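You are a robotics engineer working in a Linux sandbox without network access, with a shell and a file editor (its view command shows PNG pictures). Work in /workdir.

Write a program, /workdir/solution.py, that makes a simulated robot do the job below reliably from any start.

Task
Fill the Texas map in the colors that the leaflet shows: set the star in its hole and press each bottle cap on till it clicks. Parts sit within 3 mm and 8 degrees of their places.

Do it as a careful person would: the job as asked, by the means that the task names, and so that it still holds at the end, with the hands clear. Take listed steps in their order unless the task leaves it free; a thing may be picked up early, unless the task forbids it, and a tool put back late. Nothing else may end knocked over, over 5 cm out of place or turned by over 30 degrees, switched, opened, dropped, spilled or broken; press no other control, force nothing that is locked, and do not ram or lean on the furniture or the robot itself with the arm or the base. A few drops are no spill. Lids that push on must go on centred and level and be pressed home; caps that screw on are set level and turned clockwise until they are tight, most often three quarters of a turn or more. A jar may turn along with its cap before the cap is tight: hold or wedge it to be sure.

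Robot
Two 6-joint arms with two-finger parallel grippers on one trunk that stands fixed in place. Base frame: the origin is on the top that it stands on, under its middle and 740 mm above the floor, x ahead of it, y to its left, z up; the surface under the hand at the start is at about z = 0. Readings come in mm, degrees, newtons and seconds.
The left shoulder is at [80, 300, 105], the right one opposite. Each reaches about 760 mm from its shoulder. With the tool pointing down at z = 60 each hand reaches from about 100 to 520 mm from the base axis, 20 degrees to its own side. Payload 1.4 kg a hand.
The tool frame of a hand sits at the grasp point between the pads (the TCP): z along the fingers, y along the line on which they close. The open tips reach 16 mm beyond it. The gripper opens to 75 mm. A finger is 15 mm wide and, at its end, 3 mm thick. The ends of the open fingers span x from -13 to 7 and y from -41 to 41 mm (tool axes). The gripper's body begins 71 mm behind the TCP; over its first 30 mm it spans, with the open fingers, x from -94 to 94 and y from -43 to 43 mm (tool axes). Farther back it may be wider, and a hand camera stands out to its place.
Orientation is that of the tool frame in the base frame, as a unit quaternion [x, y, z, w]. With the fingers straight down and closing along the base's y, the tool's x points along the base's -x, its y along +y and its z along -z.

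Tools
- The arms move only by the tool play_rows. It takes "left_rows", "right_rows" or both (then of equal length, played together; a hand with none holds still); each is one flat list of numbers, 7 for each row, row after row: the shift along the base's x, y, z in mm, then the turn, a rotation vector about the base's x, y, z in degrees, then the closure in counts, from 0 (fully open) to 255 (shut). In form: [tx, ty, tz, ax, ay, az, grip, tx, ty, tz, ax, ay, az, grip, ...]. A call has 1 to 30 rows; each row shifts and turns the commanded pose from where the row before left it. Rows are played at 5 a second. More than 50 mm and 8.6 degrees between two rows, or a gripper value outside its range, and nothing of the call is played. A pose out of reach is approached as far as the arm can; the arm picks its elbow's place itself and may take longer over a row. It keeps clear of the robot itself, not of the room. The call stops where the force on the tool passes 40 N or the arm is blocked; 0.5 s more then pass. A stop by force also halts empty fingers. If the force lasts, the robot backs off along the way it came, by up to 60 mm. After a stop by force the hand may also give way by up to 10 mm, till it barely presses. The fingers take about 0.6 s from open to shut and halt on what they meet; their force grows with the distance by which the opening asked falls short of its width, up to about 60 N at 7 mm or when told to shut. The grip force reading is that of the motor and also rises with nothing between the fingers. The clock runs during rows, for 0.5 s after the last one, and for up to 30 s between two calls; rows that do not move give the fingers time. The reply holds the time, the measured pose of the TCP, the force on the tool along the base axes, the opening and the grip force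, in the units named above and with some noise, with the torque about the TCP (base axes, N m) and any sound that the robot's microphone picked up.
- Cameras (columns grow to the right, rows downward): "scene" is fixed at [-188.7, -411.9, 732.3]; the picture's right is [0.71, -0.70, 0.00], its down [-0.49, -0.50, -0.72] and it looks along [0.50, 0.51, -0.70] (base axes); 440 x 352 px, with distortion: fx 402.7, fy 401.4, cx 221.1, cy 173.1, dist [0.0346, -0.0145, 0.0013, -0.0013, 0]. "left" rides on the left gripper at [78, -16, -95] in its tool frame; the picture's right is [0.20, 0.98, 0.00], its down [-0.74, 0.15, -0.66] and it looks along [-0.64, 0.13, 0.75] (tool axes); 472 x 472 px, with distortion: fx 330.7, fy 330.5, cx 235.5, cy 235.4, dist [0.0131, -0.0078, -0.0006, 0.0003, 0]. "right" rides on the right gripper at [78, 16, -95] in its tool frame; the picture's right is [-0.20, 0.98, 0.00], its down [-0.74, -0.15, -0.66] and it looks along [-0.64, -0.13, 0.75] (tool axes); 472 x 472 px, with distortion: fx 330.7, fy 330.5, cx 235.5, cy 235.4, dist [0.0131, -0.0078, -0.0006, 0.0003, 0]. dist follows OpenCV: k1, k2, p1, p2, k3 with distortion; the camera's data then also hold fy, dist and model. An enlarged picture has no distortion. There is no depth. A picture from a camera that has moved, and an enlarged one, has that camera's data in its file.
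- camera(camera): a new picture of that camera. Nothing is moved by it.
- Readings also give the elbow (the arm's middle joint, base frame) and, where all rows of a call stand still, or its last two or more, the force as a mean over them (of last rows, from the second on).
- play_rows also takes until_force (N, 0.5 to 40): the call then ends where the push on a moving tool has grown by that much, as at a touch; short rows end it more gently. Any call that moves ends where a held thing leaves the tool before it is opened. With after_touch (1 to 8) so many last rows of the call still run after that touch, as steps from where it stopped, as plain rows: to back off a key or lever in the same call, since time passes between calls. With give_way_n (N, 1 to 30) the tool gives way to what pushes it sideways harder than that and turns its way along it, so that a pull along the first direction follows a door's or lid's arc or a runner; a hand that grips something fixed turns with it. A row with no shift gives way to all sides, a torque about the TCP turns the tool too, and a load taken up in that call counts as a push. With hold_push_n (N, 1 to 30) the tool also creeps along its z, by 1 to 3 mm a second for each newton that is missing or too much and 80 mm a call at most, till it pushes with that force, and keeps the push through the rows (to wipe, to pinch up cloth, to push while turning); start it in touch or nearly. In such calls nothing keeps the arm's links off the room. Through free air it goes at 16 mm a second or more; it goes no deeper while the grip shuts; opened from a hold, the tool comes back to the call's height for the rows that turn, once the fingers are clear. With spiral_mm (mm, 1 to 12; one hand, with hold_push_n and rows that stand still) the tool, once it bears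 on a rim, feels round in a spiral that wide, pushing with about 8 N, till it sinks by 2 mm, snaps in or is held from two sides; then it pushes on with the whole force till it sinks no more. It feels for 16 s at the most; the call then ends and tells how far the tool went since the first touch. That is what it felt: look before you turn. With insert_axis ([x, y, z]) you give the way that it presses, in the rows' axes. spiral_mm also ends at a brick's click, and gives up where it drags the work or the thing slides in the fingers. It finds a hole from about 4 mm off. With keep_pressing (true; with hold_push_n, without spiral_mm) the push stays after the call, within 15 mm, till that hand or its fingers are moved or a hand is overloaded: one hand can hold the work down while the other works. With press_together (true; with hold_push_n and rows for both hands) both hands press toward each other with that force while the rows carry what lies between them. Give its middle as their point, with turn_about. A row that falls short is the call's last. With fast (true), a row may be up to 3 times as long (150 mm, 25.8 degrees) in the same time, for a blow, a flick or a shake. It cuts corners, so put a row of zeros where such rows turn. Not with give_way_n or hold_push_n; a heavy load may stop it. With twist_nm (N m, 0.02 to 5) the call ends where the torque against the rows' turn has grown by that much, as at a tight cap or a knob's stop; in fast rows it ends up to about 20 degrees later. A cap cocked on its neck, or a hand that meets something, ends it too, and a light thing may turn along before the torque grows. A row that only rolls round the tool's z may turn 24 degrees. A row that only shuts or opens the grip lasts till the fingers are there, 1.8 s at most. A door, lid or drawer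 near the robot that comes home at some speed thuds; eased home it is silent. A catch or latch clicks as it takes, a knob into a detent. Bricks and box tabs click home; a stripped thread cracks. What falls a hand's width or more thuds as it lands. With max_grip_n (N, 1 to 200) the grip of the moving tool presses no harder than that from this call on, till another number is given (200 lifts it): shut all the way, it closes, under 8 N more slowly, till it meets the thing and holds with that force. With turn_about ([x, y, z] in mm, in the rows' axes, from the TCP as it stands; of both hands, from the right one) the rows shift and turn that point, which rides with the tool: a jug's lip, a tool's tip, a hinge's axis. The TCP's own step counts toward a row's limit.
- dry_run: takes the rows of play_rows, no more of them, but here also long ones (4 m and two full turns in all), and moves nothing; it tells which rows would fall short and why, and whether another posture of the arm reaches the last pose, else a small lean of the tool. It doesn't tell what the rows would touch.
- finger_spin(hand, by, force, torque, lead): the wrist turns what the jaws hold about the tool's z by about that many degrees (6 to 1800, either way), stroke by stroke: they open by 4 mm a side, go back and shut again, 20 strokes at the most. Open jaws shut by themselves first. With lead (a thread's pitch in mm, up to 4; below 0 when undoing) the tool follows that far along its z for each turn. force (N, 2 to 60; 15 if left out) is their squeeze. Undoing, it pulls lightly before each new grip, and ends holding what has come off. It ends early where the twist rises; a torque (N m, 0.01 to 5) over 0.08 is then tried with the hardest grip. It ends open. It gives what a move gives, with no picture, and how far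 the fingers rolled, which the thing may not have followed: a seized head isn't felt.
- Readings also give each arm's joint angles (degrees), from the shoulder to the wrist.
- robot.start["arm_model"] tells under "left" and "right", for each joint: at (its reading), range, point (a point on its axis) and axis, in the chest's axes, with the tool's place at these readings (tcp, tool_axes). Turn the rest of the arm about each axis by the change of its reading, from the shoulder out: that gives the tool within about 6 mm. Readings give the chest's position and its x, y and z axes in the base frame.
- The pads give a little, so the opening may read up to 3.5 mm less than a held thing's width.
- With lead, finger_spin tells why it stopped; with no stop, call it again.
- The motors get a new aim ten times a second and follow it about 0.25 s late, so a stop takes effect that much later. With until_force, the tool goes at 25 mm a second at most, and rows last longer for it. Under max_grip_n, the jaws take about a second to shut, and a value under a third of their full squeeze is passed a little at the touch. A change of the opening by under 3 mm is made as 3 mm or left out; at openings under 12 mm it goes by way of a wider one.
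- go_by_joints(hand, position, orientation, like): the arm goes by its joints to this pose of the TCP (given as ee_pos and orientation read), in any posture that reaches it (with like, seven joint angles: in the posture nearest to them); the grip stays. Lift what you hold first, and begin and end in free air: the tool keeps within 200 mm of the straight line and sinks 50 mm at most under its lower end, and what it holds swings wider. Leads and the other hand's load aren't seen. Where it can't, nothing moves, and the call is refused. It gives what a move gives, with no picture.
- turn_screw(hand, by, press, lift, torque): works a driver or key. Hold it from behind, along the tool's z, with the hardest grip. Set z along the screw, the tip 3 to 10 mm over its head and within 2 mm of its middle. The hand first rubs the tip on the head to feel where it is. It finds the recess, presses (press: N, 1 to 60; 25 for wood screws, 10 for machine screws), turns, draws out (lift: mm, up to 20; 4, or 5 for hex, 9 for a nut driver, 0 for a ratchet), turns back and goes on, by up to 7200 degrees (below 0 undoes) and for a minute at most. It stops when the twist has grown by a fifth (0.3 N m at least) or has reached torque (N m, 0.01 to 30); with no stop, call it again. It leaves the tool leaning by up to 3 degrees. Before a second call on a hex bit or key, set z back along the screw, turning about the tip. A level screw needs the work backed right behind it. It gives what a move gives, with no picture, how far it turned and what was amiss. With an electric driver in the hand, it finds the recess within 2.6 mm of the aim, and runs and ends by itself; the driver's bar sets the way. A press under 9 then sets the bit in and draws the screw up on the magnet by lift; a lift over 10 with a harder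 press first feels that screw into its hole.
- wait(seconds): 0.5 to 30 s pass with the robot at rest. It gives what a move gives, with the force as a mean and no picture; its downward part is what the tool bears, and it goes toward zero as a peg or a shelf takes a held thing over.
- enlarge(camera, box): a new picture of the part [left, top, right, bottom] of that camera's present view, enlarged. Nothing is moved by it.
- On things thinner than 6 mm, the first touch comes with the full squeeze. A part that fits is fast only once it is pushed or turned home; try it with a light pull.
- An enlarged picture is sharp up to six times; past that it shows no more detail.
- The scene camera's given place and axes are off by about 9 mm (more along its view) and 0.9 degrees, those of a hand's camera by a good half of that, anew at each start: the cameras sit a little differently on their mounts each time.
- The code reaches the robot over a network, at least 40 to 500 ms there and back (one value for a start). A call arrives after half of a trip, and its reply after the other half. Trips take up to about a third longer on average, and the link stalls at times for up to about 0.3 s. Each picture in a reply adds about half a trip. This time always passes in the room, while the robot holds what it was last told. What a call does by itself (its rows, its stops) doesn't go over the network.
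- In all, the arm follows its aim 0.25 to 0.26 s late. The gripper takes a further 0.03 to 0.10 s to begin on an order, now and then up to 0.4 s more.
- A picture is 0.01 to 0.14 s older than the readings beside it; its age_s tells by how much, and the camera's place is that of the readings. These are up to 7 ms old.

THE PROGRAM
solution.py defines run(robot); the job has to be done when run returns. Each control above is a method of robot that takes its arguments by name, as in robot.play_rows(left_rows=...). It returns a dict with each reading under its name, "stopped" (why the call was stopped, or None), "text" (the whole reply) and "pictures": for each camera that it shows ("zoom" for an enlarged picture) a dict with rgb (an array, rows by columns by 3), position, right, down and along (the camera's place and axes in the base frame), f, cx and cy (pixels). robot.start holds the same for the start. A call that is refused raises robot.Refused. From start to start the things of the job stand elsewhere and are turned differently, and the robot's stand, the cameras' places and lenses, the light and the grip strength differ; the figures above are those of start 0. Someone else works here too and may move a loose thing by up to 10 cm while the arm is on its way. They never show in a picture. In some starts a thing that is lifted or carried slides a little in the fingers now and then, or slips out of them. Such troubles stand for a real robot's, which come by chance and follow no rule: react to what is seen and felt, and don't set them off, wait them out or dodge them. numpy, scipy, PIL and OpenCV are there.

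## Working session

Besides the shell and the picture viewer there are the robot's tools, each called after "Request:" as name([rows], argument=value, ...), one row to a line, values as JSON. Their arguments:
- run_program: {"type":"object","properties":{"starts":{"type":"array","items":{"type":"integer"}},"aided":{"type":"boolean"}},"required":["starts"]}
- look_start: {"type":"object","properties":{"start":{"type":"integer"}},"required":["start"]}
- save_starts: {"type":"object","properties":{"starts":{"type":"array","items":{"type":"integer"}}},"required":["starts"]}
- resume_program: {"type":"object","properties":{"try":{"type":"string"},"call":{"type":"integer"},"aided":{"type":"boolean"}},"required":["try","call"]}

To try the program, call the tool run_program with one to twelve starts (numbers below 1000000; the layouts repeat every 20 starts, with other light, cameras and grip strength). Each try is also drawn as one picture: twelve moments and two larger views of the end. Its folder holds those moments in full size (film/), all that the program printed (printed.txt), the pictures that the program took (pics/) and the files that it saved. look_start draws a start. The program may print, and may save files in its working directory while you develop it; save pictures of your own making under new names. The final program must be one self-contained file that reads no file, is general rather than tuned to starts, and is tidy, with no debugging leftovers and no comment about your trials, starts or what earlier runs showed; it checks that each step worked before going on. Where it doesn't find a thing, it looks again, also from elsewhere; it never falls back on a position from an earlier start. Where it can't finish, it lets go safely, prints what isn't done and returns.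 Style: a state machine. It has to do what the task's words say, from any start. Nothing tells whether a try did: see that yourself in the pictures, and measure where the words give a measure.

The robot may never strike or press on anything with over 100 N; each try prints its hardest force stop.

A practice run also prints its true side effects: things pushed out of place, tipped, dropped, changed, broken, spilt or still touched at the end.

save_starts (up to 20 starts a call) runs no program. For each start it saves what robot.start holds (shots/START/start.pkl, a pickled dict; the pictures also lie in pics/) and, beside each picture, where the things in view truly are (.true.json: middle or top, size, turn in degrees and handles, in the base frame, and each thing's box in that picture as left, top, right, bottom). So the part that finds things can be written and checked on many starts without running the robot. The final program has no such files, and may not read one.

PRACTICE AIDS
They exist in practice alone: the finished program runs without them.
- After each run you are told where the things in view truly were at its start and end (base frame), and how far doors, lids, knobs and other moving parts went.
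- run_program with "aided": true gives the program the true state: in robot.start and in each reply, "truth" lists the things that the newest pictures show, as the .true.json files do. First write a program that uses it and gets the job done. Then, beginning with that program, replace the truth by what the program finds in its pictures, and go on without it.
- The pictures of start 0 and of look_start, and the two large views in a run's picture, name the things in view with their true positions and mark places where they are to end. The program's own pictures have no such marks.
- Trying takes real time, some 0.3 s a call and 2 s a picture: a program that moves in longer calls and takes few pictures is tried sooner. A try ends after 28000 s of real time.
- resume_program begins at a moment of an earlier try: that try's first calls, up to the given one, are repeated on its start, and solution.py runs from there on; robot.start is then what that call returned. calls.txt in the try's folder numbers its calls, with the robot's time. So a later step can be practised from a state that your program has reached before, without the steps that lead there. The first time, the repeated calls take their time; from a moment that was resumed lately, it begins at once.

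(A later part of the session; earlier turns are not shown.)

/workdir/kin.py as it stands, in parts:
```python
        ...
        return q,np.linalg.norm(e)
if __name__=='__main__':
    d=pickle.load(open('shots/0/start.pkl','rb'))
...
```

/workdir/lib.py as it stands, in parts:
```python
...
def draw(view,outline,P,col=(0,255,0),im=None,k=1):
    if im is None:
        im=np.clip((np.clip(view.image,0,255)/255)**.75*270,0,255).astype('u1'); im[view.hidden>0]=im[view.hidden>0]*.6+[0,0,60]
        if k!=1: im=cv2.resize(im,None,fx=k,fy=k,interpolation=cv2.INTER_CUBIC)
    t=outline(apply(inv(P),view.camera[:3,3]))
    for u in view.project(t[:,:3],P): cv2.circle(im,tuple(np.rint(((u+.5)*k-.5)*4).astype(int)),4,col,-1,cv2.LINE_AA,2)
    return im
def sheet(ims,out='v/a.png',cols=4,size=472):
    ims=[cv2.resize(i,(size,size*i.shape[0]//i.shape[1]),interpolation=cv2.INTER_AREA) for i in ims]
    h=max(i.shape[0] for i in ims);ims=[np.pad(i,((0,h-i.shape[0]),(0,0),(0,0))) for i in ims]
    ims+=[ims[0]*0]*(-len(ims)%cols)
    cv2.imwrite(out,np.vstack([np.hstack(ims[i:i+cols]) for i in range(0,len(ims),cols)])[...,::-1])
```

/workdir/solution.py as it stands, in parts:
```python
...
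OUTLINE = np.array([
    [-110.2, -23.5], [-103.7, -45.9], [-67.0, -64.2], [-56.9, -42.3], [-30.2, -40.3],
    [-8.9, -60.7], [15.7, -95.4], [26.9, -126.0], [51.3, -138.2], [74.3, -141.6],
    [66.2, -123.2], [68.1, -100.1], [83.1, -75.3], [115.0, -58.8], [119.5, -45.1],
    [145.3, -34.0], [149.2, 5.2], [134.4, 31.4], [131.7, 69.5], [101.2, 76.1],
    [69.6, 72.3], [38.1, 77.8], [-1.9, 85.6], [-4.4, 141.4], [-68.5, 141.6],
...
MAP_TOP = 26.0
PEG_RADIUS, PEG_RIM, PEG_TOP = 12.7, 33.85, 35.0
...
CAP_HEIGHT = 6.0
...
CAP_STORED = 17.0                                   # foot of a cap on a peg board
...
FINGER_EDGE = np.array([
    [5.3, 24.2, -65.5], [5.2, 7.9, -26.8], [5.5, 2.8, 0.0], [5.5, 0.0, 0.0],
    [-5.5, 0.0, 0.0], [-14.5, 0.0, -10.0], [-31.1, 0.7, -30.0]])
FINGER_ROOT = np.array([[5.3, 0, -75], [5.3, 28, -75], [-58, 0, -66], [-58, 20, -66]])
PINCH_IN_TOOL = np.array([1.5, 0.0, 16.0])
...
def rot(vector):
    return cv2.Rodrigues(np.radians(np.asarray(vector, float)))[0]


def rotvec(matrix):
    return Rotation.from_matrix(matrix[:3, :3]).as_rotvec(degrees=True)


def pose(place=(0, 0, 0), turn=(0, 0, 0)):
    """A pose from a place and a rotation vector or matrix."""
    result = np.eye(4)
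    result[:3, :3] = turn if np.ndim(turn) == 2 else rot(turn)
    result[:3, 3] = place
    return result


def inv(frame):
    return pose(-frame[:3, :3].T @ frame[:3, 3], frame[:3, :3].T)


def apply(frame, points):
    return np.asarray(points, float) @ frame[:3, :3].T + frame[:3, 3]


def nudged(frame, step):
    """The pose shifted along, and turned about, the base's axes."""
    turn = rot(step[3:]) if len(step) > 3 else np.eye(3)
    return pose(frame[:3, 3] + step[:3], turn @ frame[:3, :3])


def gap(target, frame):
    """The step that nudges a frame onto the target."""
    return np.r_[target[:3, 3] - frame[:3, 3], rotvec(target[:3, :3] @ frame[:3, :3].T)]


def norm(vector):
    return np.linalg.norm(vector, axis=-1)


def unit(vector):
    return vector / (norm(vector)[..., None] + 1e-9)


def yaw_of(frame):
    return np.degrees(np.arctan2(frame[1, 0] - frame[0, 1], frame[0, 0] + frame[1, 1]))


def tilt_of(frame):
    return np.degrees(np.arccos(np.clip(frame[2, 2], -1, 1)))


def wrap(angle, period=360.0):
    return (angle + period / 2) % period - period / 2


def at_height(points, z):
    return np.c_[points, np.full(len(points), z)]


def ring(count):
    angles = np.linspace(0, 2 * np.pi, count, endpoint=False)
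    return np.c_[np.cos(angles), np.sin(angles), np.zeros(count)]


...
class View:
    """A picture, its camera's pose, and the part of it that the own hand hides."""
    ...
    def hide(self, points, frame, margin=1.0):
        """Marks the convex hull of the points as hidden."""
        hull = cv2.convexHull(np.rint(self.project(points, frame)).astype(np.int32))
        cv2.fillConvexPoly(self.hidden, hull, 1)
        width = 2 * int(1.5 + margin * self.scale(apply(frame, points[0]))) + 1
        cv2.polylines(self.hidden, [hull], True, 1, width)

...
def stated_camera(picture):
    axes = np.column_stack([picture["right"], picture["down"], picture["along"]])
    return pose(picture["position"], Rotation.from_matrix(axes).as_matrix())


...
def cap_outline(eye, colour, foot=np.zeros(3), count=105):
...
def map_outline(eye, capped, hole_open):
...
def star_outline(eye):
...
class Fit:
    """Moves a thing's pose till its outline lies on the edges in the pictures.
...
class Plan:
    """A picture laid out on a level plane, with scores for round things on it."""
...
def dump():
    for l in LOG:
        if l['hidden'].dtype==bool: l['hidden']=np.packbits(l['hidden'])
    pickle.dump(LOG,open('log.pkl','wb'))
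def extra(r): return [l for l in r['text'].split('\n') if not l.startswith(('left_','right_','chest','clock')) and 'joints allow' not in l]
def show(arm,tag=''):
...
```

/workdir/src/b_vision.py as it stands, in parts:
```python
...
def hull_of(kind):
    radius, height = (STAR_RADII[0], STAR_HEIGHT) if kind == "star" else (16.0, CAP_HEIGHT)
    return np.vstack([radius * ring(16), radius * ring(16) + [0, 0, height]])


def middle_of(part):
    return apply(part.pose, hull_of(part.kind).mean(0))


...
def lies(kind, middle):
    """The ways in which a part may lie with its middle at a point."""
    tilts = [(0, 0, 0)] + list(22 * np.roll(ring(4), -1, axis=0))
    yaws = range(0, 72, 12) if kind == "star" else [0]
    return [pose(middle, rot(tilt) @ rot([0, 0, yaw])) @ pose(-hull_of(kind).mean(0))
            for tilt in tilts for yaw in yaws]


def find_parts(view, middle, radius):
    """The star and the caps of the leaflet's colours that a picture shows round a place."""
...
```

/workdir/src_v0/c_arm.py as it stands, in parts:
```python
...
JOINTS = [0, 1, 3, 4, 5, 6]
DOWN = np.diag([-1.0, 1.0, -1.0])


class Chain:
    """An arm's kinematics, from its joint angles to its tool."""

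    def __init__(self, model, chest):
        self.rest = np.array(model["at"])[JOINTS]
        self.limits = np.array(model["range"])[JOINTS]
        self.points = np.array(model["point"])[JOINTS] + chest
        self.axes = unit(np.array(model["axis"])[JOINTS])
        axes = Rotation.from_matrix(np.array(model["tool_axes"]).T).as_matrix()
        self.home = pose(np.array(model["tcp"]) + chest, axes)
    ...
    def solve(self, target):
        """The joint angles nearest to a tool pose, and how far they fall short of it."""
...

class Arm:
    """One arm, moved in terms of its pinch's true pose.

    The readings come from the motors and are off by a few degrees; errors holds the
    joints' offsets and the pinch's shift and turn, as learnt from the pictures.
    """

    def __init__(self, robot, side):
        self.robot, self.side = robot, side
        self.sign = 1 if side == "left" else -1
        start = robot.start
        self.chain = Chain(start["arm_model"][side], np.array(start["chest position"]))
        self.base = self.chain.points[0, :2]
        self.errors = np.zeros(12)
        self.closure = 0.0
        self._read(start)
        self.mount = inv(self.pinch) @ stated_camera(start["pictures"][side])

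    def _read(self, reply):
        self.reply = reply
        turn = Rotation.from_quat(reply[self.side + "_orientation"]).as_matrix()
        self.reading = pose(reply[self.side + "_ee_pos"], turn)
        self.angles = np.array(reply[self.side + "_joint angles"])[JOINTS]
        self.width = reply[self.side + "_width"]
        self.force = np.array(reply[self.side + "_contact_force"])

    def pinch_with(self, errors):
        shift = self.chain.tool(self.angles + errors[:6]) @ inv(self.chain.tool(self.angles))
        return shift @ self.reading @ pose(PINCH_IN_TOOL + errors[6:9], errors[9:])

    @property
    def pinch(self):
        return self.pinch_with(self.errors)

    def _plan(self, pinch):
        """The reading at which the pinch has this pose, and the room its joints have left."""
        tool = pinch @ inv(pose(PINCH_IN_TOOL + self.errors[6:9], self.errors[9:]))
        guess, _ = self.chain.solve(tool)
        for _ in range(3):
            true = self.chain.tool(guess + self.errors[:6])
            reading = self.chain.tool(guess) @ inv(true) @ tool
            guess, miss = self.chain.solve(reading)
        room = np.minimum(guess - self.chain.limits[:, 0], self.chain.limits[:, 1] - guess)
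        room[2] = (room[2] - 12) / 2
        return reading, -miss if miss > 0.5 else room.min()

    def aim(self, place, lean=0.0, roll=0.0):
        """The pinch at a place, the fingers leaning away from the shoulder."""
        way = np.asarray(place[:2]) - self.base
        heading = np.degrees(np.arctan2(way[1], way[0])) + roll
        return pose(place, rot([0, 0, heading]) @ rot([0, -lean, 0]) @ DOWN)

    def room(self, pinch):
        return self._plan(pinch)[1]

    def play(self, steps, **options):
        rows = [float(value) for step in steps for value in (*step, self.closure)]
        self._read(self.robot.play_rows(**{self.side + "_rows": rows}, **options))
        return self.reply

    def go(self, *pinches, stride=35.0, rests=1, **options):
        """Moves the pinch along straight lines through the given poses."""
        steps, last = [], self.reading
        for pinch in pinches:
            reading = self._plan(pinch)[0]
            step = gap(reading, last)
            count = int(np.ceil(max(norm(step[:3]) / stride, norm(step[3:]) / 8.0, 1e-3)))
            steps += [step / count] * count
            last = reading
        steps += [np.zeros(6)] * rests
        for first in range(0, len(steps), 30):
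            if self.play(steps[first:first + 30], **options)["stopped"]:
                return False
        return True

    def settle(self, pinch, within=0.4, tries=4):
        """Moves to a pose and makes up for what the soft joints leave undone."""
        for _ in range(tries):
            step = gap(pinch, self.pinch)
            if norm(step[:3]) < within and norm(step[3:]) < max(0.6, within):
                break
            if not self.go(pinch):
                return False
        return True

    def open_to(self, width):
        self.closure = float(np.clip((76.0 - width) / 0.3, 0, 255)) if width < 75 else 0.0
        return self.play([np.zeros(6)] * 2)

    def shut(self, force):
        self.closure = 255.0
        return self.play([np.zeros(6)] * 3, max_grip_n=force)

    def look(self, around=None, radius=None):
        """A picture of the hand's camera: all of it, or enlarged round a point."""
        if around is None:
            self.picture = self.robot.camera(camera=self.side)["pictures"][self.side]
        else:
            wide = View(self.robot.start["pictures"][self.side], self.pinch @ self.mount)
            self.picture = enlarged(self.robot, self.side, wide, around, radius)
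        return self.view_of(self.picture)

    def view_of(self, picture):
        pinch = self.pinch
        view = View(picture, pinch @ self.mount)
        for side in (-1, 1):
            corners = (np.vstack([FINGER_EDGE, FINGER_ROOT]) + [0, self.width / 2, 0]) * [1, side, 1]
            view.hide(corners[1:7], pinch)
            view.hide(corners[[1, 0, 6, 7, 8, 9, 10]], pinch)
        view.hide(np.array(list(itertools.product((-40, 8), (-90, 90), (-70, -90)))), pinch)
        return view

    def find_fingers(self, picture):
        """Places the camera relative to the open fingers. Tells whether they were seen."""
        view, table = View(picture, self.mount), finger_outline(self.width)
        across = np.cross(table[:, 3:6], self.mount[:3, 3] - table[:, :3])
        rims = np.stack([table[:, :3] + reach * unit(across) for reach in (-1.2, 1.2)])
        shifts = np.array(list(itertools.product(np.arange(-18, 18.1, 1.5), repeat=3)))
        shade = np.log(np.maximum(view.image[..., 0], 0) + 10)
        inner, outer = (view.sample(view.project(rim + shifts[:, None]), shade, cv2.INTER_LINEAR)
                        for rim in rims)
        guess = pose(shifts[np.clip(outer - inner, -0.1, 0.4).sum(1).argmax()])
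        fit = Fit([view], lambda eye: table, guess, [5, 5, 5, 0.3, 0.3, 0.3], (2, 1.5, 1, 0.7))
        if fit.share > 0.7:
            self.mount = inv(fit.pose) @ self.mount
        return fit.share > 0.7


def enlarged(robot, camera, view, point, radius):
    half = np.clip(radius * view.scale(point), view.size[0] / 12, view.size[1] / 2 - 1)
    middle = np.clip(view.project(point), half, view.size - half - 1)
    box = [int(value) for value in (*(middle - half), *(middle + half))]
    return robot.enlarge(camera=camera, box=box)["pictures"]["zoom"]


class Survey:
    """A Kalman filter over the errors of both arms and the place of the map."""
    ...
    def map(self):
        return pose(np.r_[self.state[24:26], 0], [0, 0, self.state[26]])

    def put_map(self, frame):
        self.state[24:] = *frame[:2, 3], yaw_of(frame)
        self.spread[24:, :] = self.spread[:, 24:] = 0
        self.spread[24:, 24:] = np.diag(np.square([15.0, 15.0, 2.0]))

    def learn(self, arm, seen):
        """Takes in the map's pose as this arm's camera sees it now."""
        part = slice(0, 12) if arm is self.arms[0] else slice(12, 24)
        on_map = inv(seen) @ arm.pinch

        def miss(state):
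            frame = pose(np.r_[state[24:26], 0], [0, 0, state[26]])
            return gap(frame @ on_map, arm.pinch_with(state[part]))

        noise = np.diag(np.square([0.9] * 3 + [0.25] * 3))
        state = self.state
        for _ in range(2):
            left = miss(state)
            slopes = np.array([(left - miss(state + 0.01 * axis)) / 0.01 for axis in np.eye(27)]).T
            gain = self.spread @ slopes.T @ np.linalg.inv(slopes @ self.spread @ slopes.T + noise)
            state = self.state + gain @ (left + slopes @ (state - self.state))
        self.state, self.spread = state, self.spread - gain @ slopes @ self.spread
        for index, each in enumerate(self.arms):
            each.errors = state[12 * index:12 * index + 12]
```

```bash
cd /workdir && python3 - <<'E'
s=open('src/c_arm.py').read()
a=s.index('class Arm:');b=s.index('def enlarged(')
s=s[:a]+'''class Arm:
    """One arm, moved in terms of its pinch's true pose.

    The readings come from the motors and are off by a few degrees; errors holds the
    joints' offsets and the pinch's shift and turn, as learnt from the pictures.
    """

    def __init__(self, robot, side):
        self.robot, self.side = robot, side
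        self.sign = 1 if side == "left" else -1
        start = robot.start
        self.chain = Chain(start["arm_model"][side], np.array(start["chest position"]))
        self.base = self.chain.points[0, :2]
        self.errors = np.zeros(12)
        self.closure = 0.0
        self.parked = self.snapped = False
        self._read(start)
        self.mount = inv(self.pinch) @ stated_camera(start["pictures"][side])

    def _read(self, reply):
        turn = Rotation.from_quat(reply[self.side + "_orientation"]).as_matrix()
        self.reading = pose(reply[self.side + "_ee_pos"], turn)
        self.angles = np.array(reply[self.side + "_joint angles"])[JOINTS]
        self.width = reply[self.side + "_width"]
        self.load = reply[self.side + "_contact_force"][2]

    def pinch_with(self, errors):
        shift = self.chain.tool(self.angles + errors[:6]) @ inv(self.chain.tool(self.angles))
        return shift @ self.reading @ pose(PINCH_IN_TOOL + errors[6:9], errors[9:])

    @property
    def pinch(self):
        return self.pinch_with(self.errors)

    # ---- planning

    def _plan(self, pinch):
        """The reading at which the pinch has this pose, and the room its joints have left."""
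        tool = pinch @ inv(pose(PINCH_IN_TOOL + self.errors[6:9], self.errors[9:]))
        true, miss = self.chain.solve(tool)
        angles = true - self.errors[:6]
        room = np.minimum(angles - self.chain.limits[:, 0], self.chain.limits[:, 1] - angles)
        room[2] = (room[2] - 12) / 2
        reading = self.chain.tool(angles) @ inv(self.chain.tool(true)) @ tool
        return reading, -miss if miss > 0.5 else room.min()

    def _clearance(self, pinch):
        """How far the camera and the gripper's rail stay from the own shoulder."""
        points = apply(pinch, [[100, -22 * self.sign, -130], [-14, 31, -74], [-14, -31, -74]])
        return (norm(points[:, :2] - self.base) - [66, 105, 105]).min()

    def room(self, pinch):
        """About how many degrees the arm is from a limit at this pose; below 0 it is past one."""
        room = self._clearance(pinch) / 3
        return room if room < 0 else min(room, self._plan(pinch)[1])

    def reach(self, place):
        return norm(np.asarray(place[:2]) - self.base)

    def heading(self, place):
        way = np.asarray(place[:2]) - self.base
        return np.degrees(np.arctan2(way[1], way[0]))

    def roll(self, pinch):
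        return wrap(yaw_of(pinch @ pose(turn=DOWN)) - self.heading(pinch[:3, 3]))

    def aim(self, place, lean=0.0, roll=0.0):
        """The pinch at a place, the fingers leaning away from the shoulder."""
        return pose(place, rot([0, 0, self.heading(place) + roll]) @ rot([0, -lean, 0]) @ DOWN)

    def roomiest(self, pinches, height=CRUISE):
        """The first pose with ample room there and at a height over it, else the best one."""
        best, most = None, -np.inf
        for pinch in pinches:
            room = self.room(raised(pinch, height))
            if room > most:
                room = min(room, self.room(pinch))
            if room > most:
                best, most = pinch, room
            if most >= AMPLE:
                break
        return best, most

    # ---- moving

    def play(self, steps, **options):
        """Plays rows of steps. Tells why they were stopped, if they were."""
        rows = [float(value) for step in steps for value in (*step, self.closure)]
        reply = self.robot.play_rows(**{self.side + "_rows": rows}, **options)
        self._read(reply)
        self.parked = False
        self.snapped |= any(line.startswith("heard") and ("snap" in line or "click" in line)
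                            for line in reply["text"].splitlines())
        return reply["stopped"]

    def go(self, *pinches, stride=30.0):
        """Moves the pinch through free air, along straight lines through the given poses."""
        steps, last = [], self.reading
        for pinch in pinches:
            reading = self._plan(pinch)[0]
            step = gap(reading, last)
            count = int(np.ceil(max(norm(step[:3]) / stride, norm(step[3:]) / 8.0, 1e-3)))
            steps += [step / count] * count
            last = reading
        steps.append(np.zeros(6))
        for first in range(0, len(steps), 30):
            stopped = self.play(steps[first:first + 30])
            if stopped:
                raise Setback(stopped)

    def settle(self, pinch, within=0.5, stride=10.0):
        """Moves to a pose and makes up for what the soft joints leave undone."""
        for _ in range(3):
            step = gap(pinch, self.pinch)
            if norm(step[:3]) < within and norm(step[3:]) < 0.7:
                return
            self.go(pinch, stride=stride)

    def sink(self, depth):
        """Lowers the commanded pose, whatever the hand bears on."""
        count = int(np.ceil(abs(depth) / 2.5))
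        if count:
            return self.play([[0, 0, -depth / count, 0, 0, 0]] * count + [np.zeros(6)])

    def rise(self, height=CRUISE):
        if self.pinch[2, 3] < height - 4:
            self.go(raised(self.pinch, height), stride=12.0)

    def travel(self, pinch, height=CRUISE):
        """Swings round the shoulder to a pose, or to over it, no lower than a height."""
        self.rise(height)
        ends = self.pinch, raised(pinch, height)
        polar = np.array([[self.reach(end[:3, 3]), self.heading(end[:3, 3]), end[2, 3],
                           self.roll(end)] for end in ends])
        leans = [rotvec(rot([0, 0, -heading - roll]) @ end[:3, :3] @ DOWN)
                 for end, (_, heading, _, roll) in zip(ends, polar)]
        start, finish = np.c_[polar, leans]
        step = gap(*ends)
        count = int(np.ceil(max(norm(step[:3]) / 26, norm(step[3:]) / 7, 1e-3)))
        ways = []
        for share in np.arange(1, count) / count:
            reach, heading, z, roll, *lean = start + share * (finish - start)
            outward = rot([0, 0, heading])[:, 0]
            way = pose(np.r_[self.base, z] + reach * outward,
                       rot([0, 0, heading + roll]) @ rot(lean) @ DOWN)
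            while self._clearance(way) < 8:
                way = nudged(way, 4 * outward)
            ways.append(way)
        self.go(*ways, ends[1], stride=40.0)

    def park(self):
        if not self.parked:
            outward = rot([0, 0, 35 * self.sign])[:, 0]
            self.travel(self.aim(np.r_[self.base, 100] + 245 * outward, 5))
            self.parked = True

    def open_to(self, width):
        closure = float(np.clip((76.0 - width) / 0.3, 0, 255))
        if closure != self.closure:
            self.closure = closure
            self.play([np.zeros(6)] * 2)

    def shut(self, force):
        self.closure = 255.0
        self.play([np.zeros(6)] * 3, max_grip_n=force)

    # ---- looking

    def face(self, place, distance, rolls=(0, 35, -35, 65, -65)):
        """Brings a place into the clear part of the camera's view. Tells whether it could."""
        sight = apply(self.mount, distance * unit(np.array([0, -0.28, 1])))
        pinch, room = self.roomiest(self.aim(place, lean, roll * self.sign) @ pose(-sight)
                                    for lean in (0, 10, 20, 30) for roll in rolls)
        if room > 0:
            self.travel(pinch, min(self.pinch[2, 3], pinch[2, 3]).clip(CRUISE))
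        return room > 0

    def look(self, around=None, radius=None):
        """A picture of the hand's camera: all of it, or enlarged round a point."""
        pinch = self.pinch
        if around is None:
            picture = self.robot.camera(camera=self.side)["pictures"][self.side]
        else:
            wide = View(self.robot.start["pictures"][self.side], pinch @ self.mount)
            picture = enlarged(self.robot, self.side, wide, around, radius)
        view = View(picture, pinch @ self.mount)
        finger = np.vstack([FINGER_EDGE, FINGER_ROOT]) + [0, self.width / 2, 0]
        for side in (-1, 1):
            view.hide(finger[1:7] * [1, side, 1], pinch)
            view.hide(finger[[1, 0, 6, 7, 8, 9, 10]] * [1, side, 1], pinch)
        view.hide(np.array(list(itertools.product((-40, 8), (-90, 90), (-70, -90)))), pinch)
        return view

'''+s[s.index('    def find_fingers'):]
s=s.replace('''DOWN = np.diag([-1.0, 1.0, -1.0])
''','''DOWN = np.diag([-1.0, 1.0, -1.0])
CRUISE = 55.0       # height at which the fingers, or what they hold, clear all parts
AMPLE = 4.0         # degrees of room to a joint's limit


class Setback(Exception):
    """A step did not go as it should."""


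def raised(frame, height):
    return nudged(frame, [0, 0, max(height - frame[2, 3], 0)])
''')
s=s.replace('''        state = self.state
        for _ in range(2):
''','''        moved = gap(seen, self.map)
        if norm(moved[:2]) > 6 or abs(moved[5]) > 2:
            self.put_map(seen)
        self.spread[24:, 24:] += np.diag(np.square([0.2, 0.2, 0.05]))
        state = self.state
        for _ in range(2):
''')
open('src/c_arm.py','w').write(s)
E
cat > src/d_job.py <<'E'

# ---------------------------------------------------------------- grips
# A grip is the pinch's pose in the frame of the part that it takes.

REACH = 560.0                               # farthest seat that an arm serves
OPENING = {"star": 56.0, "cap": 46.0}
WIDTHS = {"star": (30.0, 43.0), "cap": (26.5, 32.5)}
SQUEEZE = 35.0
PUSH = 20.0
TRIES = 6                                   # setbacks allowed for each seat


def shape_of(kind):
    return "star" if kind == "star" else "cap"


def grips_for(kind):
    """A cap is taken by its skirt, the star between a point and the notch opposite."""
    for lean in (5, 0, 10, 15, 20, -6, 25, 30):
        turn = rot([0, -lean, 0]) @ DOWN
        if kind == "star":
            yield pose([0, 3.4, 13], turn)
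            yield pose([0, 3.4, 13], rot([0, 0, 180]) @ turn)
        else:
            yield pose([0, 0, 0.3], turn) @ pose([-lean / 10, 0, 0])


def ways_to_hold(arm, part, grip):
    """The pinch's poses for a grip under the part's symmetry, the handiest first."""
    turns = range(0, 360, 72 if part.kind == "star" else 12)
    pinches = [part.pose @ pose(turn=[0, 0, turn]) @ grip for turn in turns]
    return sorted((pinch for pinch in pinches if abs(arm.roll(pinch)) < 100
                   and abs(pinch[2, 1]) < 0.35 and -pinch[2, 2] > 0.8),
                  key=lambda pinch: abs(arm.roll(pinch)))


def cruise_with(grip):
    return CRUISE + 0.7 * max(grip[2, 3], 0)


# ---------------------------------------------------------------- the job

class Job:
    """The state machine. Each state is a method that returns the next one."""

    def __init__(self, robot):
        self.robot = robot
        self.arms = [Arm(robot, side) for side in ("left", "right")]
        self.survey = Survey(self.arms)
        self.arm = self.arms[0]     # the arm at work; the other one is parked
        self.far_edge = np.inf      # the leaflet stands behind this x
        self.loose = []             # the parts seen lying about
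        self.boards = []            # the places where caps were seen on their boards
        self.places = []            # the places still to look at
        self.filled = set()
        self.setbacks = Counter()
        self.seat = self.part = self.grip = None
        self.holding = False

    def run(self):
        state = self.find_map
        while state:
            try:
                state = state()
            except (Setback, self.robot.Refused) as setback:
                print("setback in", state.__name__ + ":", setback)
                self.setbacks[self.seat] += 1
                state = self.recover if self.setbacks[self.seat] < TRIES + 3 else self.finish

    # ---- what the states share

    def use(self, arm):
        for other in self.arms:
            if other is not arm:
                other.park()
        self.arm = arm

    def nearer_arm(self, place):
        return min(self.arms, key=lambda arm: arm.reach(place) - 60 * (arm is self.arm))

    def open_seats(self):
        return [seat for seat in SEATS if seat not in self.filled and self.setbacks[seat] < TRIES]

    def seated(self, seat, frame=None):
        """The part as it would sit in its seat."""
        return Part(seat.kind, (self.survey.map if frame is None else frame) @ pose(seat.place))

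    def in_hand(self):
        return Part(self.part.kind, self.arm.pinch @ inv(self.grip))

    def scene(self):
        """The fixed camera's view, and the map's pose in it or None."""
        view = View(self.robot.camera(camera="scene")["pictures"]["scene"])
        fits = [Fit([view], lambda eye: map_outline(eye, self.filled), guess,
                    [10, 10, 8, 1, 1, 4], (5, 3, 2, 1))
                for guess in Plan(view, PEG_RIM, (320, 0), 330).find_map(self.filled, range(0, 360, 3))]
        return view, max(fits, key=lambda fit: fit.count).pose if fits else None

    def sight_map(self):
        """The map's pose as the hand's camera sees it now, or None."""
        view = self.arm.look()
        if self.holding:
            view.hide(hull_of(self.part.kind), self.in_hand().pose, 2.0)
        seen = find_map(view, self.filled, self.survey.map)
        if seen is None:
            return None
        from_hand = inv(self.arm.pinch) @ seen
        self.survey.learn(self.arm, seen)
        return self.arm.pinch @ from_hand

    def seek_map(self):
        """Looks for the map from high up: where it was, where the scene shows it, and about."""
        def places():
            yield self.survey.map[:2, 3]
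            seen = self.scene()[1]
            if seen is not None:
                yield seen[:2, 3]
            yield from middle + 90 * ring(6)[:, :2]

        middle = self.survey.map[:2, 3]
        for x, y in places():
            if self.arm.face([min(x, self.far_edge - 60), y, MAP_TOP], 225):
                if self.sight_map() is not None:
                    return
        raise Setback("the map is not in sight")

    def sight_part(self, part, shift, turn, sunk=0.0):
        """A close look at a part whose pose is about known: the part as seen, or None."""
        middle = middle_of(part)
        view = self.arm.look(middle, 38 if part.kind == "star" else 26)
        fit = (best_fit(view, part.kind, [part.pose], shift, turn, sunk)
               or best_fit(view, part.kind, [part.pose] + lies(part.kind, middle), 6, 10, sunk))
        return fit and Part(part.kind, fit.pose)

    def sight_grip(self):
        """Measures how the part lies in the fingers."""
        low, high = WIDTHS[shape_of(self.part.kind)]
        seen = low < self.arm.width < high and self.sight_part(self.in_hand(), 2, 4)
        if not seen:
            raise Setback("no %s in the fingers" % shape_of(self.part.kind))
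        self.grip = inv(seen.pose) @ self.arm.pinch

    def look_for_parts(self, place):
        """Looks at a place and brings the list of loose parts up to date."""
        place = np.r_[min(place[0], self.far_edge), place[1], 20.0]
        self.use(self.nearer_arm(place))
        if not self.arm.face(place, 195):
            return
        view = self.arm.look()
        seen = [part for part in find_parts(view, place, 150)
                if all(norm(middle_of(part) - middle_of(self.seated(seat))) > 15
                       for seat in self.filled)]
        self.loose = seen + [
            part for part in self.loose if norm((middle_of(part) - place)[:2]) > 25
            and all(norm(middle_of(part) - middle_of(other)) > 22 for other in seen)]
        self.boards += [part.pose[:2, 3] for part in seen if abs(part.pose[2, 3] - CAP_STORED) < 7]
        self.places = [other for other in self.places if norm(other - place[:2]) > 35]

    def places_to_search(self):
        """Where the fixed camera shows something like a part, then all over the table."""
        for arm in self.arms:
            arm.park()
        view, seen = self.scene()
        offset = gap(self.survey.map, seen)[:2] if seen is not None else np.zeros(2)
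        plan = Plan(view, 20.0, (280, 0), 520)
        kinds = {seat.kind for seat in self.open_seats()}
        hints = [spot + offset * (norm(offset) < 45) for kind in kinds for spot in plan.spots(kind)]
        hints = [spot for spot in hints if 100 < spot[0] < self.far_edge + 30 and abs(spot[1]) < 520
                 and all(norm(spot - self.seated(seat).pose[:2, 3]) > 20 for seat in self.filled)]
        grid = itertools.product(np.arange(self.far_edge - 20, 120, -85), range(-490, 491, 140))
        return sorted(hints, key=lambda spot: spot[1]) + sorted(map(np.array, grid),
                                                                 key=lambda spot: spot[1])

    def free_spot(self):
        """A bare place on the table that both arms reach."""
        def clearance(spot):
            on_map = apply(inv(self.survey.map), np.r_[spot, 0])[:2]
            return min(-cv2.pointPolygonTest(OUTLINE.astype(np.float32), tuple(on_map), True) - 45,
                       *(norm(spot - board) - 115 for board in self.boards),
                       *(norm(spot - part.pose[:2, 3]) - 55 for part in self.loose),
                       *(450 - arm.reach(spot) for arm in self.arms), norm(spot) - 135)

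        spots = itertools.product(range(110, int(self.far_edge) - 30, 10), range(-200, 201, 10))
        return max(map(np.array, spots), key=clearance)

    def press(self):
        """Pushes straight down till a cap snaps or the push is firm, and eases off again."""
        depth = 0.0
        while not self.arm.snapped and self.arm.load < PUSH and depth < 26:
            depth += 2.0
            if self.arm.sink(2.0):
                return
        self.arm.sink(-depth)

    def let_go(self):
        self.arm.open_to(self.arm.width + 12)
        self.holding = False
        self.arm.rise()

    # ---- the states

    def find_map(self):
        seen = self.scene()[1]
        self.survey.put_map(pose([300, 0, 0]) if seen is None else seen)
        return self.calibrate

    def calibrate(self):
        """Learns where each hand's camera and fingers truly are, from two views of the map."""
        for arm in self.arms:
            self.use(arm)
            if not arm.find_fingers(self.robot.start["pictures"][arm.side]):
                arm.park()
                if not arm.find_fingers(self.robot.camera(camera=arm.side)["pictures"][arm.side]):
                    raise Setback("the fingers are not in sight")
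            self.seek_map()
            middle = self.survey.map[:3, 3]
            inward = unit(np.r_[arm.base - middle[:2], 0])
            arm.travel(arm.aim(middle + 70 * inward + [0, 0, 70], 0, 30 * arm.sign))
            if self.sight_map() is None:
                raise Setback("the map is not in sight")
        self.far_edge = apply(self.survey.map, at_height(OUTLINE, 0))[:, 0].max()
        self.places = self.places_to_search()
        return self.take_stock

    def take_stock(self):
        """Looks about till there is a part for each open seat."""
        searched = False
        while True:
            wanted = Counter(seat.kind for seat in self.open_seats())
            if not wanted - Counter(part.kind for part in self.loose):
                self.places = []
                return self.choose
            if not self.places:
                if searched:
                    break
                self.places, searched = self.places_to_search(), True
            place = self.places.pop(0)
            if all(norm(place - part.pose[:2, 3]) > 22 for part in self.loose):
                self.look_for_parts(place)
        for kind, count in (wanted - Counter(part.kind for part in self.loose)).items():
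            print("not found:", count, kind)
            for seat in [seat for seat in self.open_seats() if seat.kind == kind][-count:]:
                self.setbacks[seat] = TRIES
        return self.choose

    def choose(self):
        """Pairs the parts of the leaflet's present step with their seats, for the least reach."""
        def strain(pair):
            places = pair[0].pose[:3, 3], self.seated(pair[1]).pose[:3, 3]
            return min((max(map(arm.reach, places)), index) for index, arm in enumerate(self.arms))

        seats = self.open_seats()
        if not seats:
            return self.inspect
        seats = [seat for seat in seats if seat.kind == seats[0].kind]
        parts = [part for part in self.loose if part.kind == seats[0].kind]
        if len(parts) < len(seats):
            return self.take_stock
        pairs = min((list(zip(order, seats)) for order in itertools.permutations(parts, len(seats))),
                    key=lambda pairs: sum(strain(pair)[0] ** 8 for pair in pairs))
        self.part, self.seat = min(pairs, key=lambda pair: (
            self.arms[strain(pair)[1]] is not self.arm, -strain(pair)[0]))
        reach, index = strain((self.part, self.seat))
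        place = self.part.pose[:3, 3]
        self.use(self.arms[index] if reach < REACH else min(self.arms, key=lambda a: a.reach(place)))
        return self.approach

    def approach(self):
        """Takes a close look at the part and finds a grip that also suits its seat."""
        arm, place = self.arm, self.part.pose[:2, 3]
        self.loose = [part for part in self.loose if part is not self.part]
        arm.open_to(OPENING[shape_of(self.part.kind)])
        part = arm.face(middle_of(self.part), 175) and self.sight_part(self.part, 6, 6)
        if not part:
            self.places = [place]
            raise Setback("the %s is not where it was" % shape_of(self.part.kind))
        seated, best = self.seated(self.seat), (-np.inf, -np.inf)
        for grip in grips_for(part.kind):
            pinch, room = arm.roomiest(ways_to_hold(arm, part, grip), cruise_with(grip))
            if room > 0.5:
                there = arm.roomiest(ways_to_hold(arm, seated, grip), cruise_with(grip))[1]
                rooms = max(min(room, there, AMPLE), 0), min(room, AMPLE)
                if rooms > best:
                    best, self.part, self.grip = rooms, part, inv(part.pose) @ pinch
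                if rooms[0] >= AMPLE:
                    break
        if best[0] < 0:
            self.loose.append(part)
            raise Setback("the %s is out of reach" % shape_of(part.kind))
        return self.close_in

    def close_in(self):
        """Brings the open fingers round the part, guided by the camera."""
        arm = self.arm
        arm.travel(self.part.pose @ self.grip)
        for lift in (16, 0, 0, 0, 0):
            pinch = self.part.pose @ self.grip
            if not lift:
                pinch = raised(pinch, 1.0 + 2.5 * abs(pinch[2, 0]))
            arm.settle(nudged(pinch, [0, 0, lift]), 2.0 if lift else 0.5)
            part = self.sight_part(self.part, 4, 2)
            if not part or (not lift and norm(gap(part.pose, self.part.pose)[:3]) > 6):
                self.places = [self.part.pose[:2, 3]]
                raise Setback("the %s is not where it was" % shape_of(self.part.kind))
            if part.kind != "star":
                part = Part(part.kind, pose(part.pose[:3, 3], self.part.pose[:3, :3]))
            miss = (inv(arm.pinch) @ nudged(pinch, gap(part.pose, self.part.pose)[:3]))[:3, 3]
            self.part = part
            if not lift and (np.abs(miss) < [1.6, 1.6, 0.9]).all():
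                break
        return self.grasp

    def grasp(self):
        arm = self.arm
        arm.shut(SQUEEZE)
        self.holding, self.grip = True, inv(self.part.pose) @ arm.pinch
        self.sight_grip()
        arm.go(nudged(arm.pinch, [0, 0, 10]), stride=5.0)
        return self.carry

    def carry(self):
        arm = self.arm
        pinch, room = arm.roomiest(ways_to_hold(arm, self.seated(self.seat), self.grip),
                                   cruise_with(self.grip))
        if room < 0.5:
            return self.set_down
        arm.travel(pinch, cruise_with(self.grip))
        return self.align

    def align(self):
        """Holds the part level and centred, just over its seat."""
        arm, seat = self.arm, self.seat
        within = 0.7 if seat.kind == "star" else 1.0
        for look in range(8):
            frame = self.sight_map()
            if frame is None:
                self.seek_map()
                return self.carry
            self.sight_grip()
            goal = nudged(self.seated(seat, frame).pose, [0, 0, seat.rim + 2.5 - seat.place[2]])
            step = gap(goal, self.in_hand().pose)
            if norm(step[:2]) > 25:
                self.setbacks[seat] += 0.3
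                return self.carry
            step[5] = wrap(yaw_of(goal) - yaw_of(self.in_hand().pose), 72) * (seat.kind == "star")
            axis = np.degrees(np.cross(self.in_hand().pose[:3, 2], goal[:3, 2]))
            step[3:5] = axis[:2]
            if norm(step[:2]) < within + 0.1 * look and abs(step[2]) < 2 and norm(step[3:]) < 1.5:
                return self.set_star if seat.kind == "star" else self.press_cap
            pinch = nudged(self.in_hand().pose, step) @ self.grip
            if arm.room(pinch) < 0:
                return self.set_down
            arm.settle(pinch, 0.4)
        raise Setback("the %s does not come to rest over its seat" % shape_of(seat.kind))

    def depth_in_seat(self):
        """How far the held part's foot is under the rim of its seat."""
        frame = self.sight_map()
        if frame is None:
            raise Setback("the map is not in sight")
        foot = apply(inv(frame), self.in_hand().pose[:3, 3])
        return self.seat.rim - foot[2] if norm(foot[:2] - self.seat.place[:2]) < 2.5 else 0.0

    def set_star(self):
        self.arm.play([np.zeros(6)] * 2, hold_push_n=6, spiral_mm=3, insert_axis=[0, 0, -1])
        if self.depth_in_seat() < 4:
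            raise Setback("the star did not go in")
        self.let_go()
        return self.check

    def press_cap(self):
        arm = self.arm
        arm.snapped = False
        arm.sink(6.0)
        if not arm.snapped and self.depth_in_seat() < 0.8:
            arm.sink(-6.0)
            raise Setback("the cap did not go over its peg")
        self.press()
        self.let_go()
        return self.check

    def check(self):
        """Sees whether the part that was let go sits in its seat."""
        seat, frame = self.seat, self.sight_map()
        if frame is None:
            self.seek_map()
            self.arm.face(middle_of(self.seated(seat)), 175)
            frame = self.sight_map()
        seated = self.seated(seat, frame)
        part = self.sight_part(seated, 2, 4, 8.5) if seat.kind != "star" else None
        if seat.kind == "star":
            part = self.sight_part(seated, 2, 4, 8.5)
        if not part or norm(middle_of(part) - middle_of(seated)) > 3 or tilt_of(part.pose) > 6:
            self.places = [seated.pose[:2, 3]]
            raise Setback("the %s does not sit in its seat" % shape_of(seat.kind))
        if seat.kind != "star" and not self.arm.snapped:
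            self.part = part
            return self.push_home
        self.filled.add(seat)
        print("set:", seat.kind, "%d of %d" % (len(self.filled), len(SEATS)))
        return self.choose

    def push_home(self):
        """Presses a cap that lies loose on its peg with the ends of the shut fingers."""
        arm = self.arm
        arm.shut(SQUEEZE)
        top = apply(self.part.pose, [0, 0, CAP_HEIGHT + 4])
        pinch = pose(top, arm.pinch[:3, :3])
        arm.settle(pinch @ pose([-5 * np.clip(4 * pinch[2, 0], -1, 1) * -1, 0, 0]))
        self.press()
        arm.rise()
        arm.open_to(OPENING["cap"])
        if not arm.snapped:
            self.places = [top[:2]]
            raise Setback("the cap did not click")
        return self.check

    def set_down(self):
        """Puts the held part on the table, for another grip or the other arm."""
        arm, spot = self.arm, self.free_spot()
        self.setbacks[self.seat] += 0.5
        lying = Part(self.part.kind, pose(np.r_[spot, 4.0]))
        pinch, room = arm.roomiest(ways_to_hold(arm, lying, self.grip), cruise_with(self.grip))
        if room < 0:
            pinch = arm.aim(np.r_[spot, 22.0], 5)
        arm.travel(pinch, cruise_with(self.grip))
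        arm.settle(pinch, 1.0)
        arm.play([[0, 0, -1.0, 0, 0, 0]] * (5 if room >= 0 else 20), until_force=5)
        self.let_go()
        self.look_for_parts(spot)
        return self.choose

    def recover(self):
        """Gets the hand clear after a setback, and takes the job up from there."""
        arm = self.arm
        if self.holding:
            low, high = WIDTHS[shape_of(self.part.kind)]
            if low < arm.width < high and self.sight_part(self.in_hand(), 2, 4):
                arm.rise(cruise_with(self.grip))
                return self.carry if self.setbacks[self.seat] < TRIES else self.set_down
            self.places = [arm.pinch[:2, 3]]
            self.let_go()
        arm.rise()
        if self.far_edge == np.inf:
            return self.find_map if self.setbacks[None] < 3 else self.finish
        return self.take_stock

    def inspect(self):
        return self.finish

    def finish(self):
        for arm in self.arms:
            try:
                arm.rise()
                arm.open_to(75)
                arm.park()
            except (Setback, self.robot.Refused) as setback:
                print("the", arm.side, "arm is not parked:", setback)
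        left = Counter(seat.kind for seat in SEATS if seat not in self.filled)
        print("not done: %s" % dict(left) if left else "done: the star and all caps are set")


def run(robot):
    Job(robot).run()
E
cat > dev2.py <<'E'


# ======== development hooks
import pickle, time, traceback
np.set_printoptions(precision=1,suppress=True,linewidth=220)
LOG=[];OUT=[];CALLS=[0];TRUTH={}
_print=print
def say(*a): OUT.append(' '.join(str(x) for x in a))
def print(*a): say('>>',*a);_print(*a)
def _wrap_robot(robot):
    for name in ('play_rows','camera','enlarge'):
        def mk(name,f):
            def g(**k):
                r=f(**k);CALLS[0]+=1
                if name=='play_rows':
                    CALLS[1:]=[r['clock']]
                    ex=[l for l in r['text'].split('\n') if not l.startswith(('left_','right_','chest','clock','stops so')) and 'joints allow' not in l]
                    if ex: say('     #%d'%CALLS[0],*ex)
                for t in r.get('truth',[]):
                    if 'truthlog' in globals(): truthlog(t)
                return r
            return g
        setattr(robot,name,mk(name,getattr(robot,name)))
_look=Arm.look
def look(self,around=None,radius=None):
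    v=_look(self,around,radius);v.n=len(LOG)
    LOG.append(dict(tag='zoom' if around is not None else 'wide',side=self.side,view=v,pinch=self.pinch,width=self.width,call=CALLS[0],fits=[]));return v
Arm.look=look
_vi=View.__init__
def vi(self,picture,camera=None):
    _vi(self,picture,camera);self.pic=picture
View.__init__=vi
_bf=best_fit
def best_fit(view,kind,guesses,shift,turn,sunk=0.):
    f=_bf(view,kind,guesses,shift,turn,sunk);l=LOG[view.n]
    if f: l['fits'].append((kind,f.pose,sunk))
    H=f and inv(l['pinch'])@f.pose
    say('   [%d] %s %s'%(view.n,l['tag'],kind),len(guesses),*(('%.2f'%f.share,f.count,f.pose[:3,3],'tilt %.1f'%tilt_of(f.pose),'hand',H[:3,3],'%.1f'%np.degrees(np.arcsin(H[0,2])),'w',l['width']) if f else ('NONE',middle_of(Part(kind,guesses[0])))))
    return f
_fm=find_map
def find_map(view,filled,guess):
    P=_fm(view,filled,guess);l=LOG[view.n];l['filled']=[SEATS.index(s) for s in filled];l['guess']=guess
    if P is None: say('   [%d] map NONE'%view.n);return P
    f=Fit([view],lambda e:map_outline(e,filled),P,[4,4,4,1.5,1.5,1.5],(.7,));l['fits'].append(('map',P,0))
    x=''
    if JOB.holding: x=apply(inv(P),JOB.in_hand().pose[:3,3])-np.r_[JOB.seat.place[:2],0]
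    say('   [%d] map %.2f'%(view.n,f.share),f.count,gap(P,guess),'foot',x,'load',JOB.arm.load);return P
def _states():
    for name in 'find_map calibrate take_stock choose approach close_in grasp carry align set_star press_cap check push_home set_down recover inspect finish'.split():
        def mk(f):
            def g(self):
                a=self.arm;P=a.pinch
                say('%s #%d t=%.0f'%(f.__name__,CALLS[0],CALLS[-1]),a.side[0],self.seat and SEATS.index(self.seat),P[:3,3],'lean %.0f roll %.0f'%(np.degrees(np.arcsin(P[2,0]*-1)),a.roll(P)),'load',a.load,'w',a.width)
                return f(self)
            g.__name__=f.__name__;return g
        setattr(Job,name,mk(getattr(Job,name)))
_states()
def run(robot):
    global JOB
    _wrap_robot(robot);JOB=Job(robot)
    if 'prepare' in globals(): prepare(JOB)
    try: JOB.run()
    except Exception:
        say(traceback.format_exc());_print(traceback.format_exc()[-600:])
    finally:
        open('trace.txt','w').write('\n'.join(OUT)+'\n')
        for l in LOG:
            v=l.pop('view');l.update(pic=v.pic,camera=v.camera,hidden=np.packbits(v.hidden>0))
        pickle.dump(LOG,open('log.pkl','wb'))
E
cat > showlog.py <<'E'
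from lib import *
import sys
def load(run):
    L=pickle.load(open(glob.glob(f'runs/{run}/log.pkl')[0],'rb'))
    for l in L:
        v=View(l['pic'],l['camera'])
        if l['hidden'] is not None: v.hidden=np.unpackbits(l['hidden'])[:v.hidden.size].reshape(v.hidden.shape)
        l['v']=v
    return L
def img(l,i,raw=False):
    im=np.ascontiguousarray(np.asarray(l['pic']['rgb']).astype('u1'))
    for kind,P,sunk in ([] if raw else l.get('fits',[])):
        o=(lambda e:map_outline(e,{SEATS[k] for k in l['filled']})) if kind=='map' else (lambda e:star_outline(e,sunk)) if kind=='star' else (lambda e:cap_outline(e,kind,count=42))
        draw(l['v'],o,P,im=im)
    cv2.putText(im,f"{i} {l['tag']}",(4,16),0,.55,(255,255,0),1);return im
if __name__=='__main__':
    L=load(sys.argv[1]);idx=eval('np.r_['+sys.argv[2]+']')
    sheet([img(L[i],i) for i in idx if i<len(L)],cols=int(sys.argv[3]) if len(sys.argv)>3 else 4,size=int(sys.argv[4]) if len(sys.argv)>4 else 400)
E
cat > build.sh <<'E'
#!/bin/sh
cd /workdir; cat src/[a-y]_*.py "$@" > solution.py; python3 -m py_compile solution.py
E
chmod +x build.sh; ./build.sh dev2.py
```

```text
(no output)
```

Request:
run_program(starts=[2], aided=true)

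```text
start 2: the simulator could not run this start; take another
```

```bash
cd /workdir; ls runs | tail -3; ls runs/014* 2>/dev/null; cat runs/014*/printed.txt 2>/dev/null | head; tail -3 runs/014*/calls.txt
```

```text
013_start2
013_start3
014_start2
pics
printed.txt
solution.py
set: star 1 of 13
set: blue 2 of 13
set: blue 3 of 13
setback in align: stopped in row 3 (left hand): the held thing left the tool; the commanded pose is now the measured one
setback in carry: stopped in row 5 (left hand): the held thing left the tool; the commanded pose is now the measured one
setback in align: stopped in row 8 (left hand): the held thing left the tool; the commanded pose is now the measured one
setback in approach: the cap is not where it was
setback in approach: the cap is not where it was
setback in press_cap: the cap did not go over its peg
setback in grasp: no cap in the fingerstail: cannot open 'runs/014*/calls.txt' for reading: No such file or directory
```

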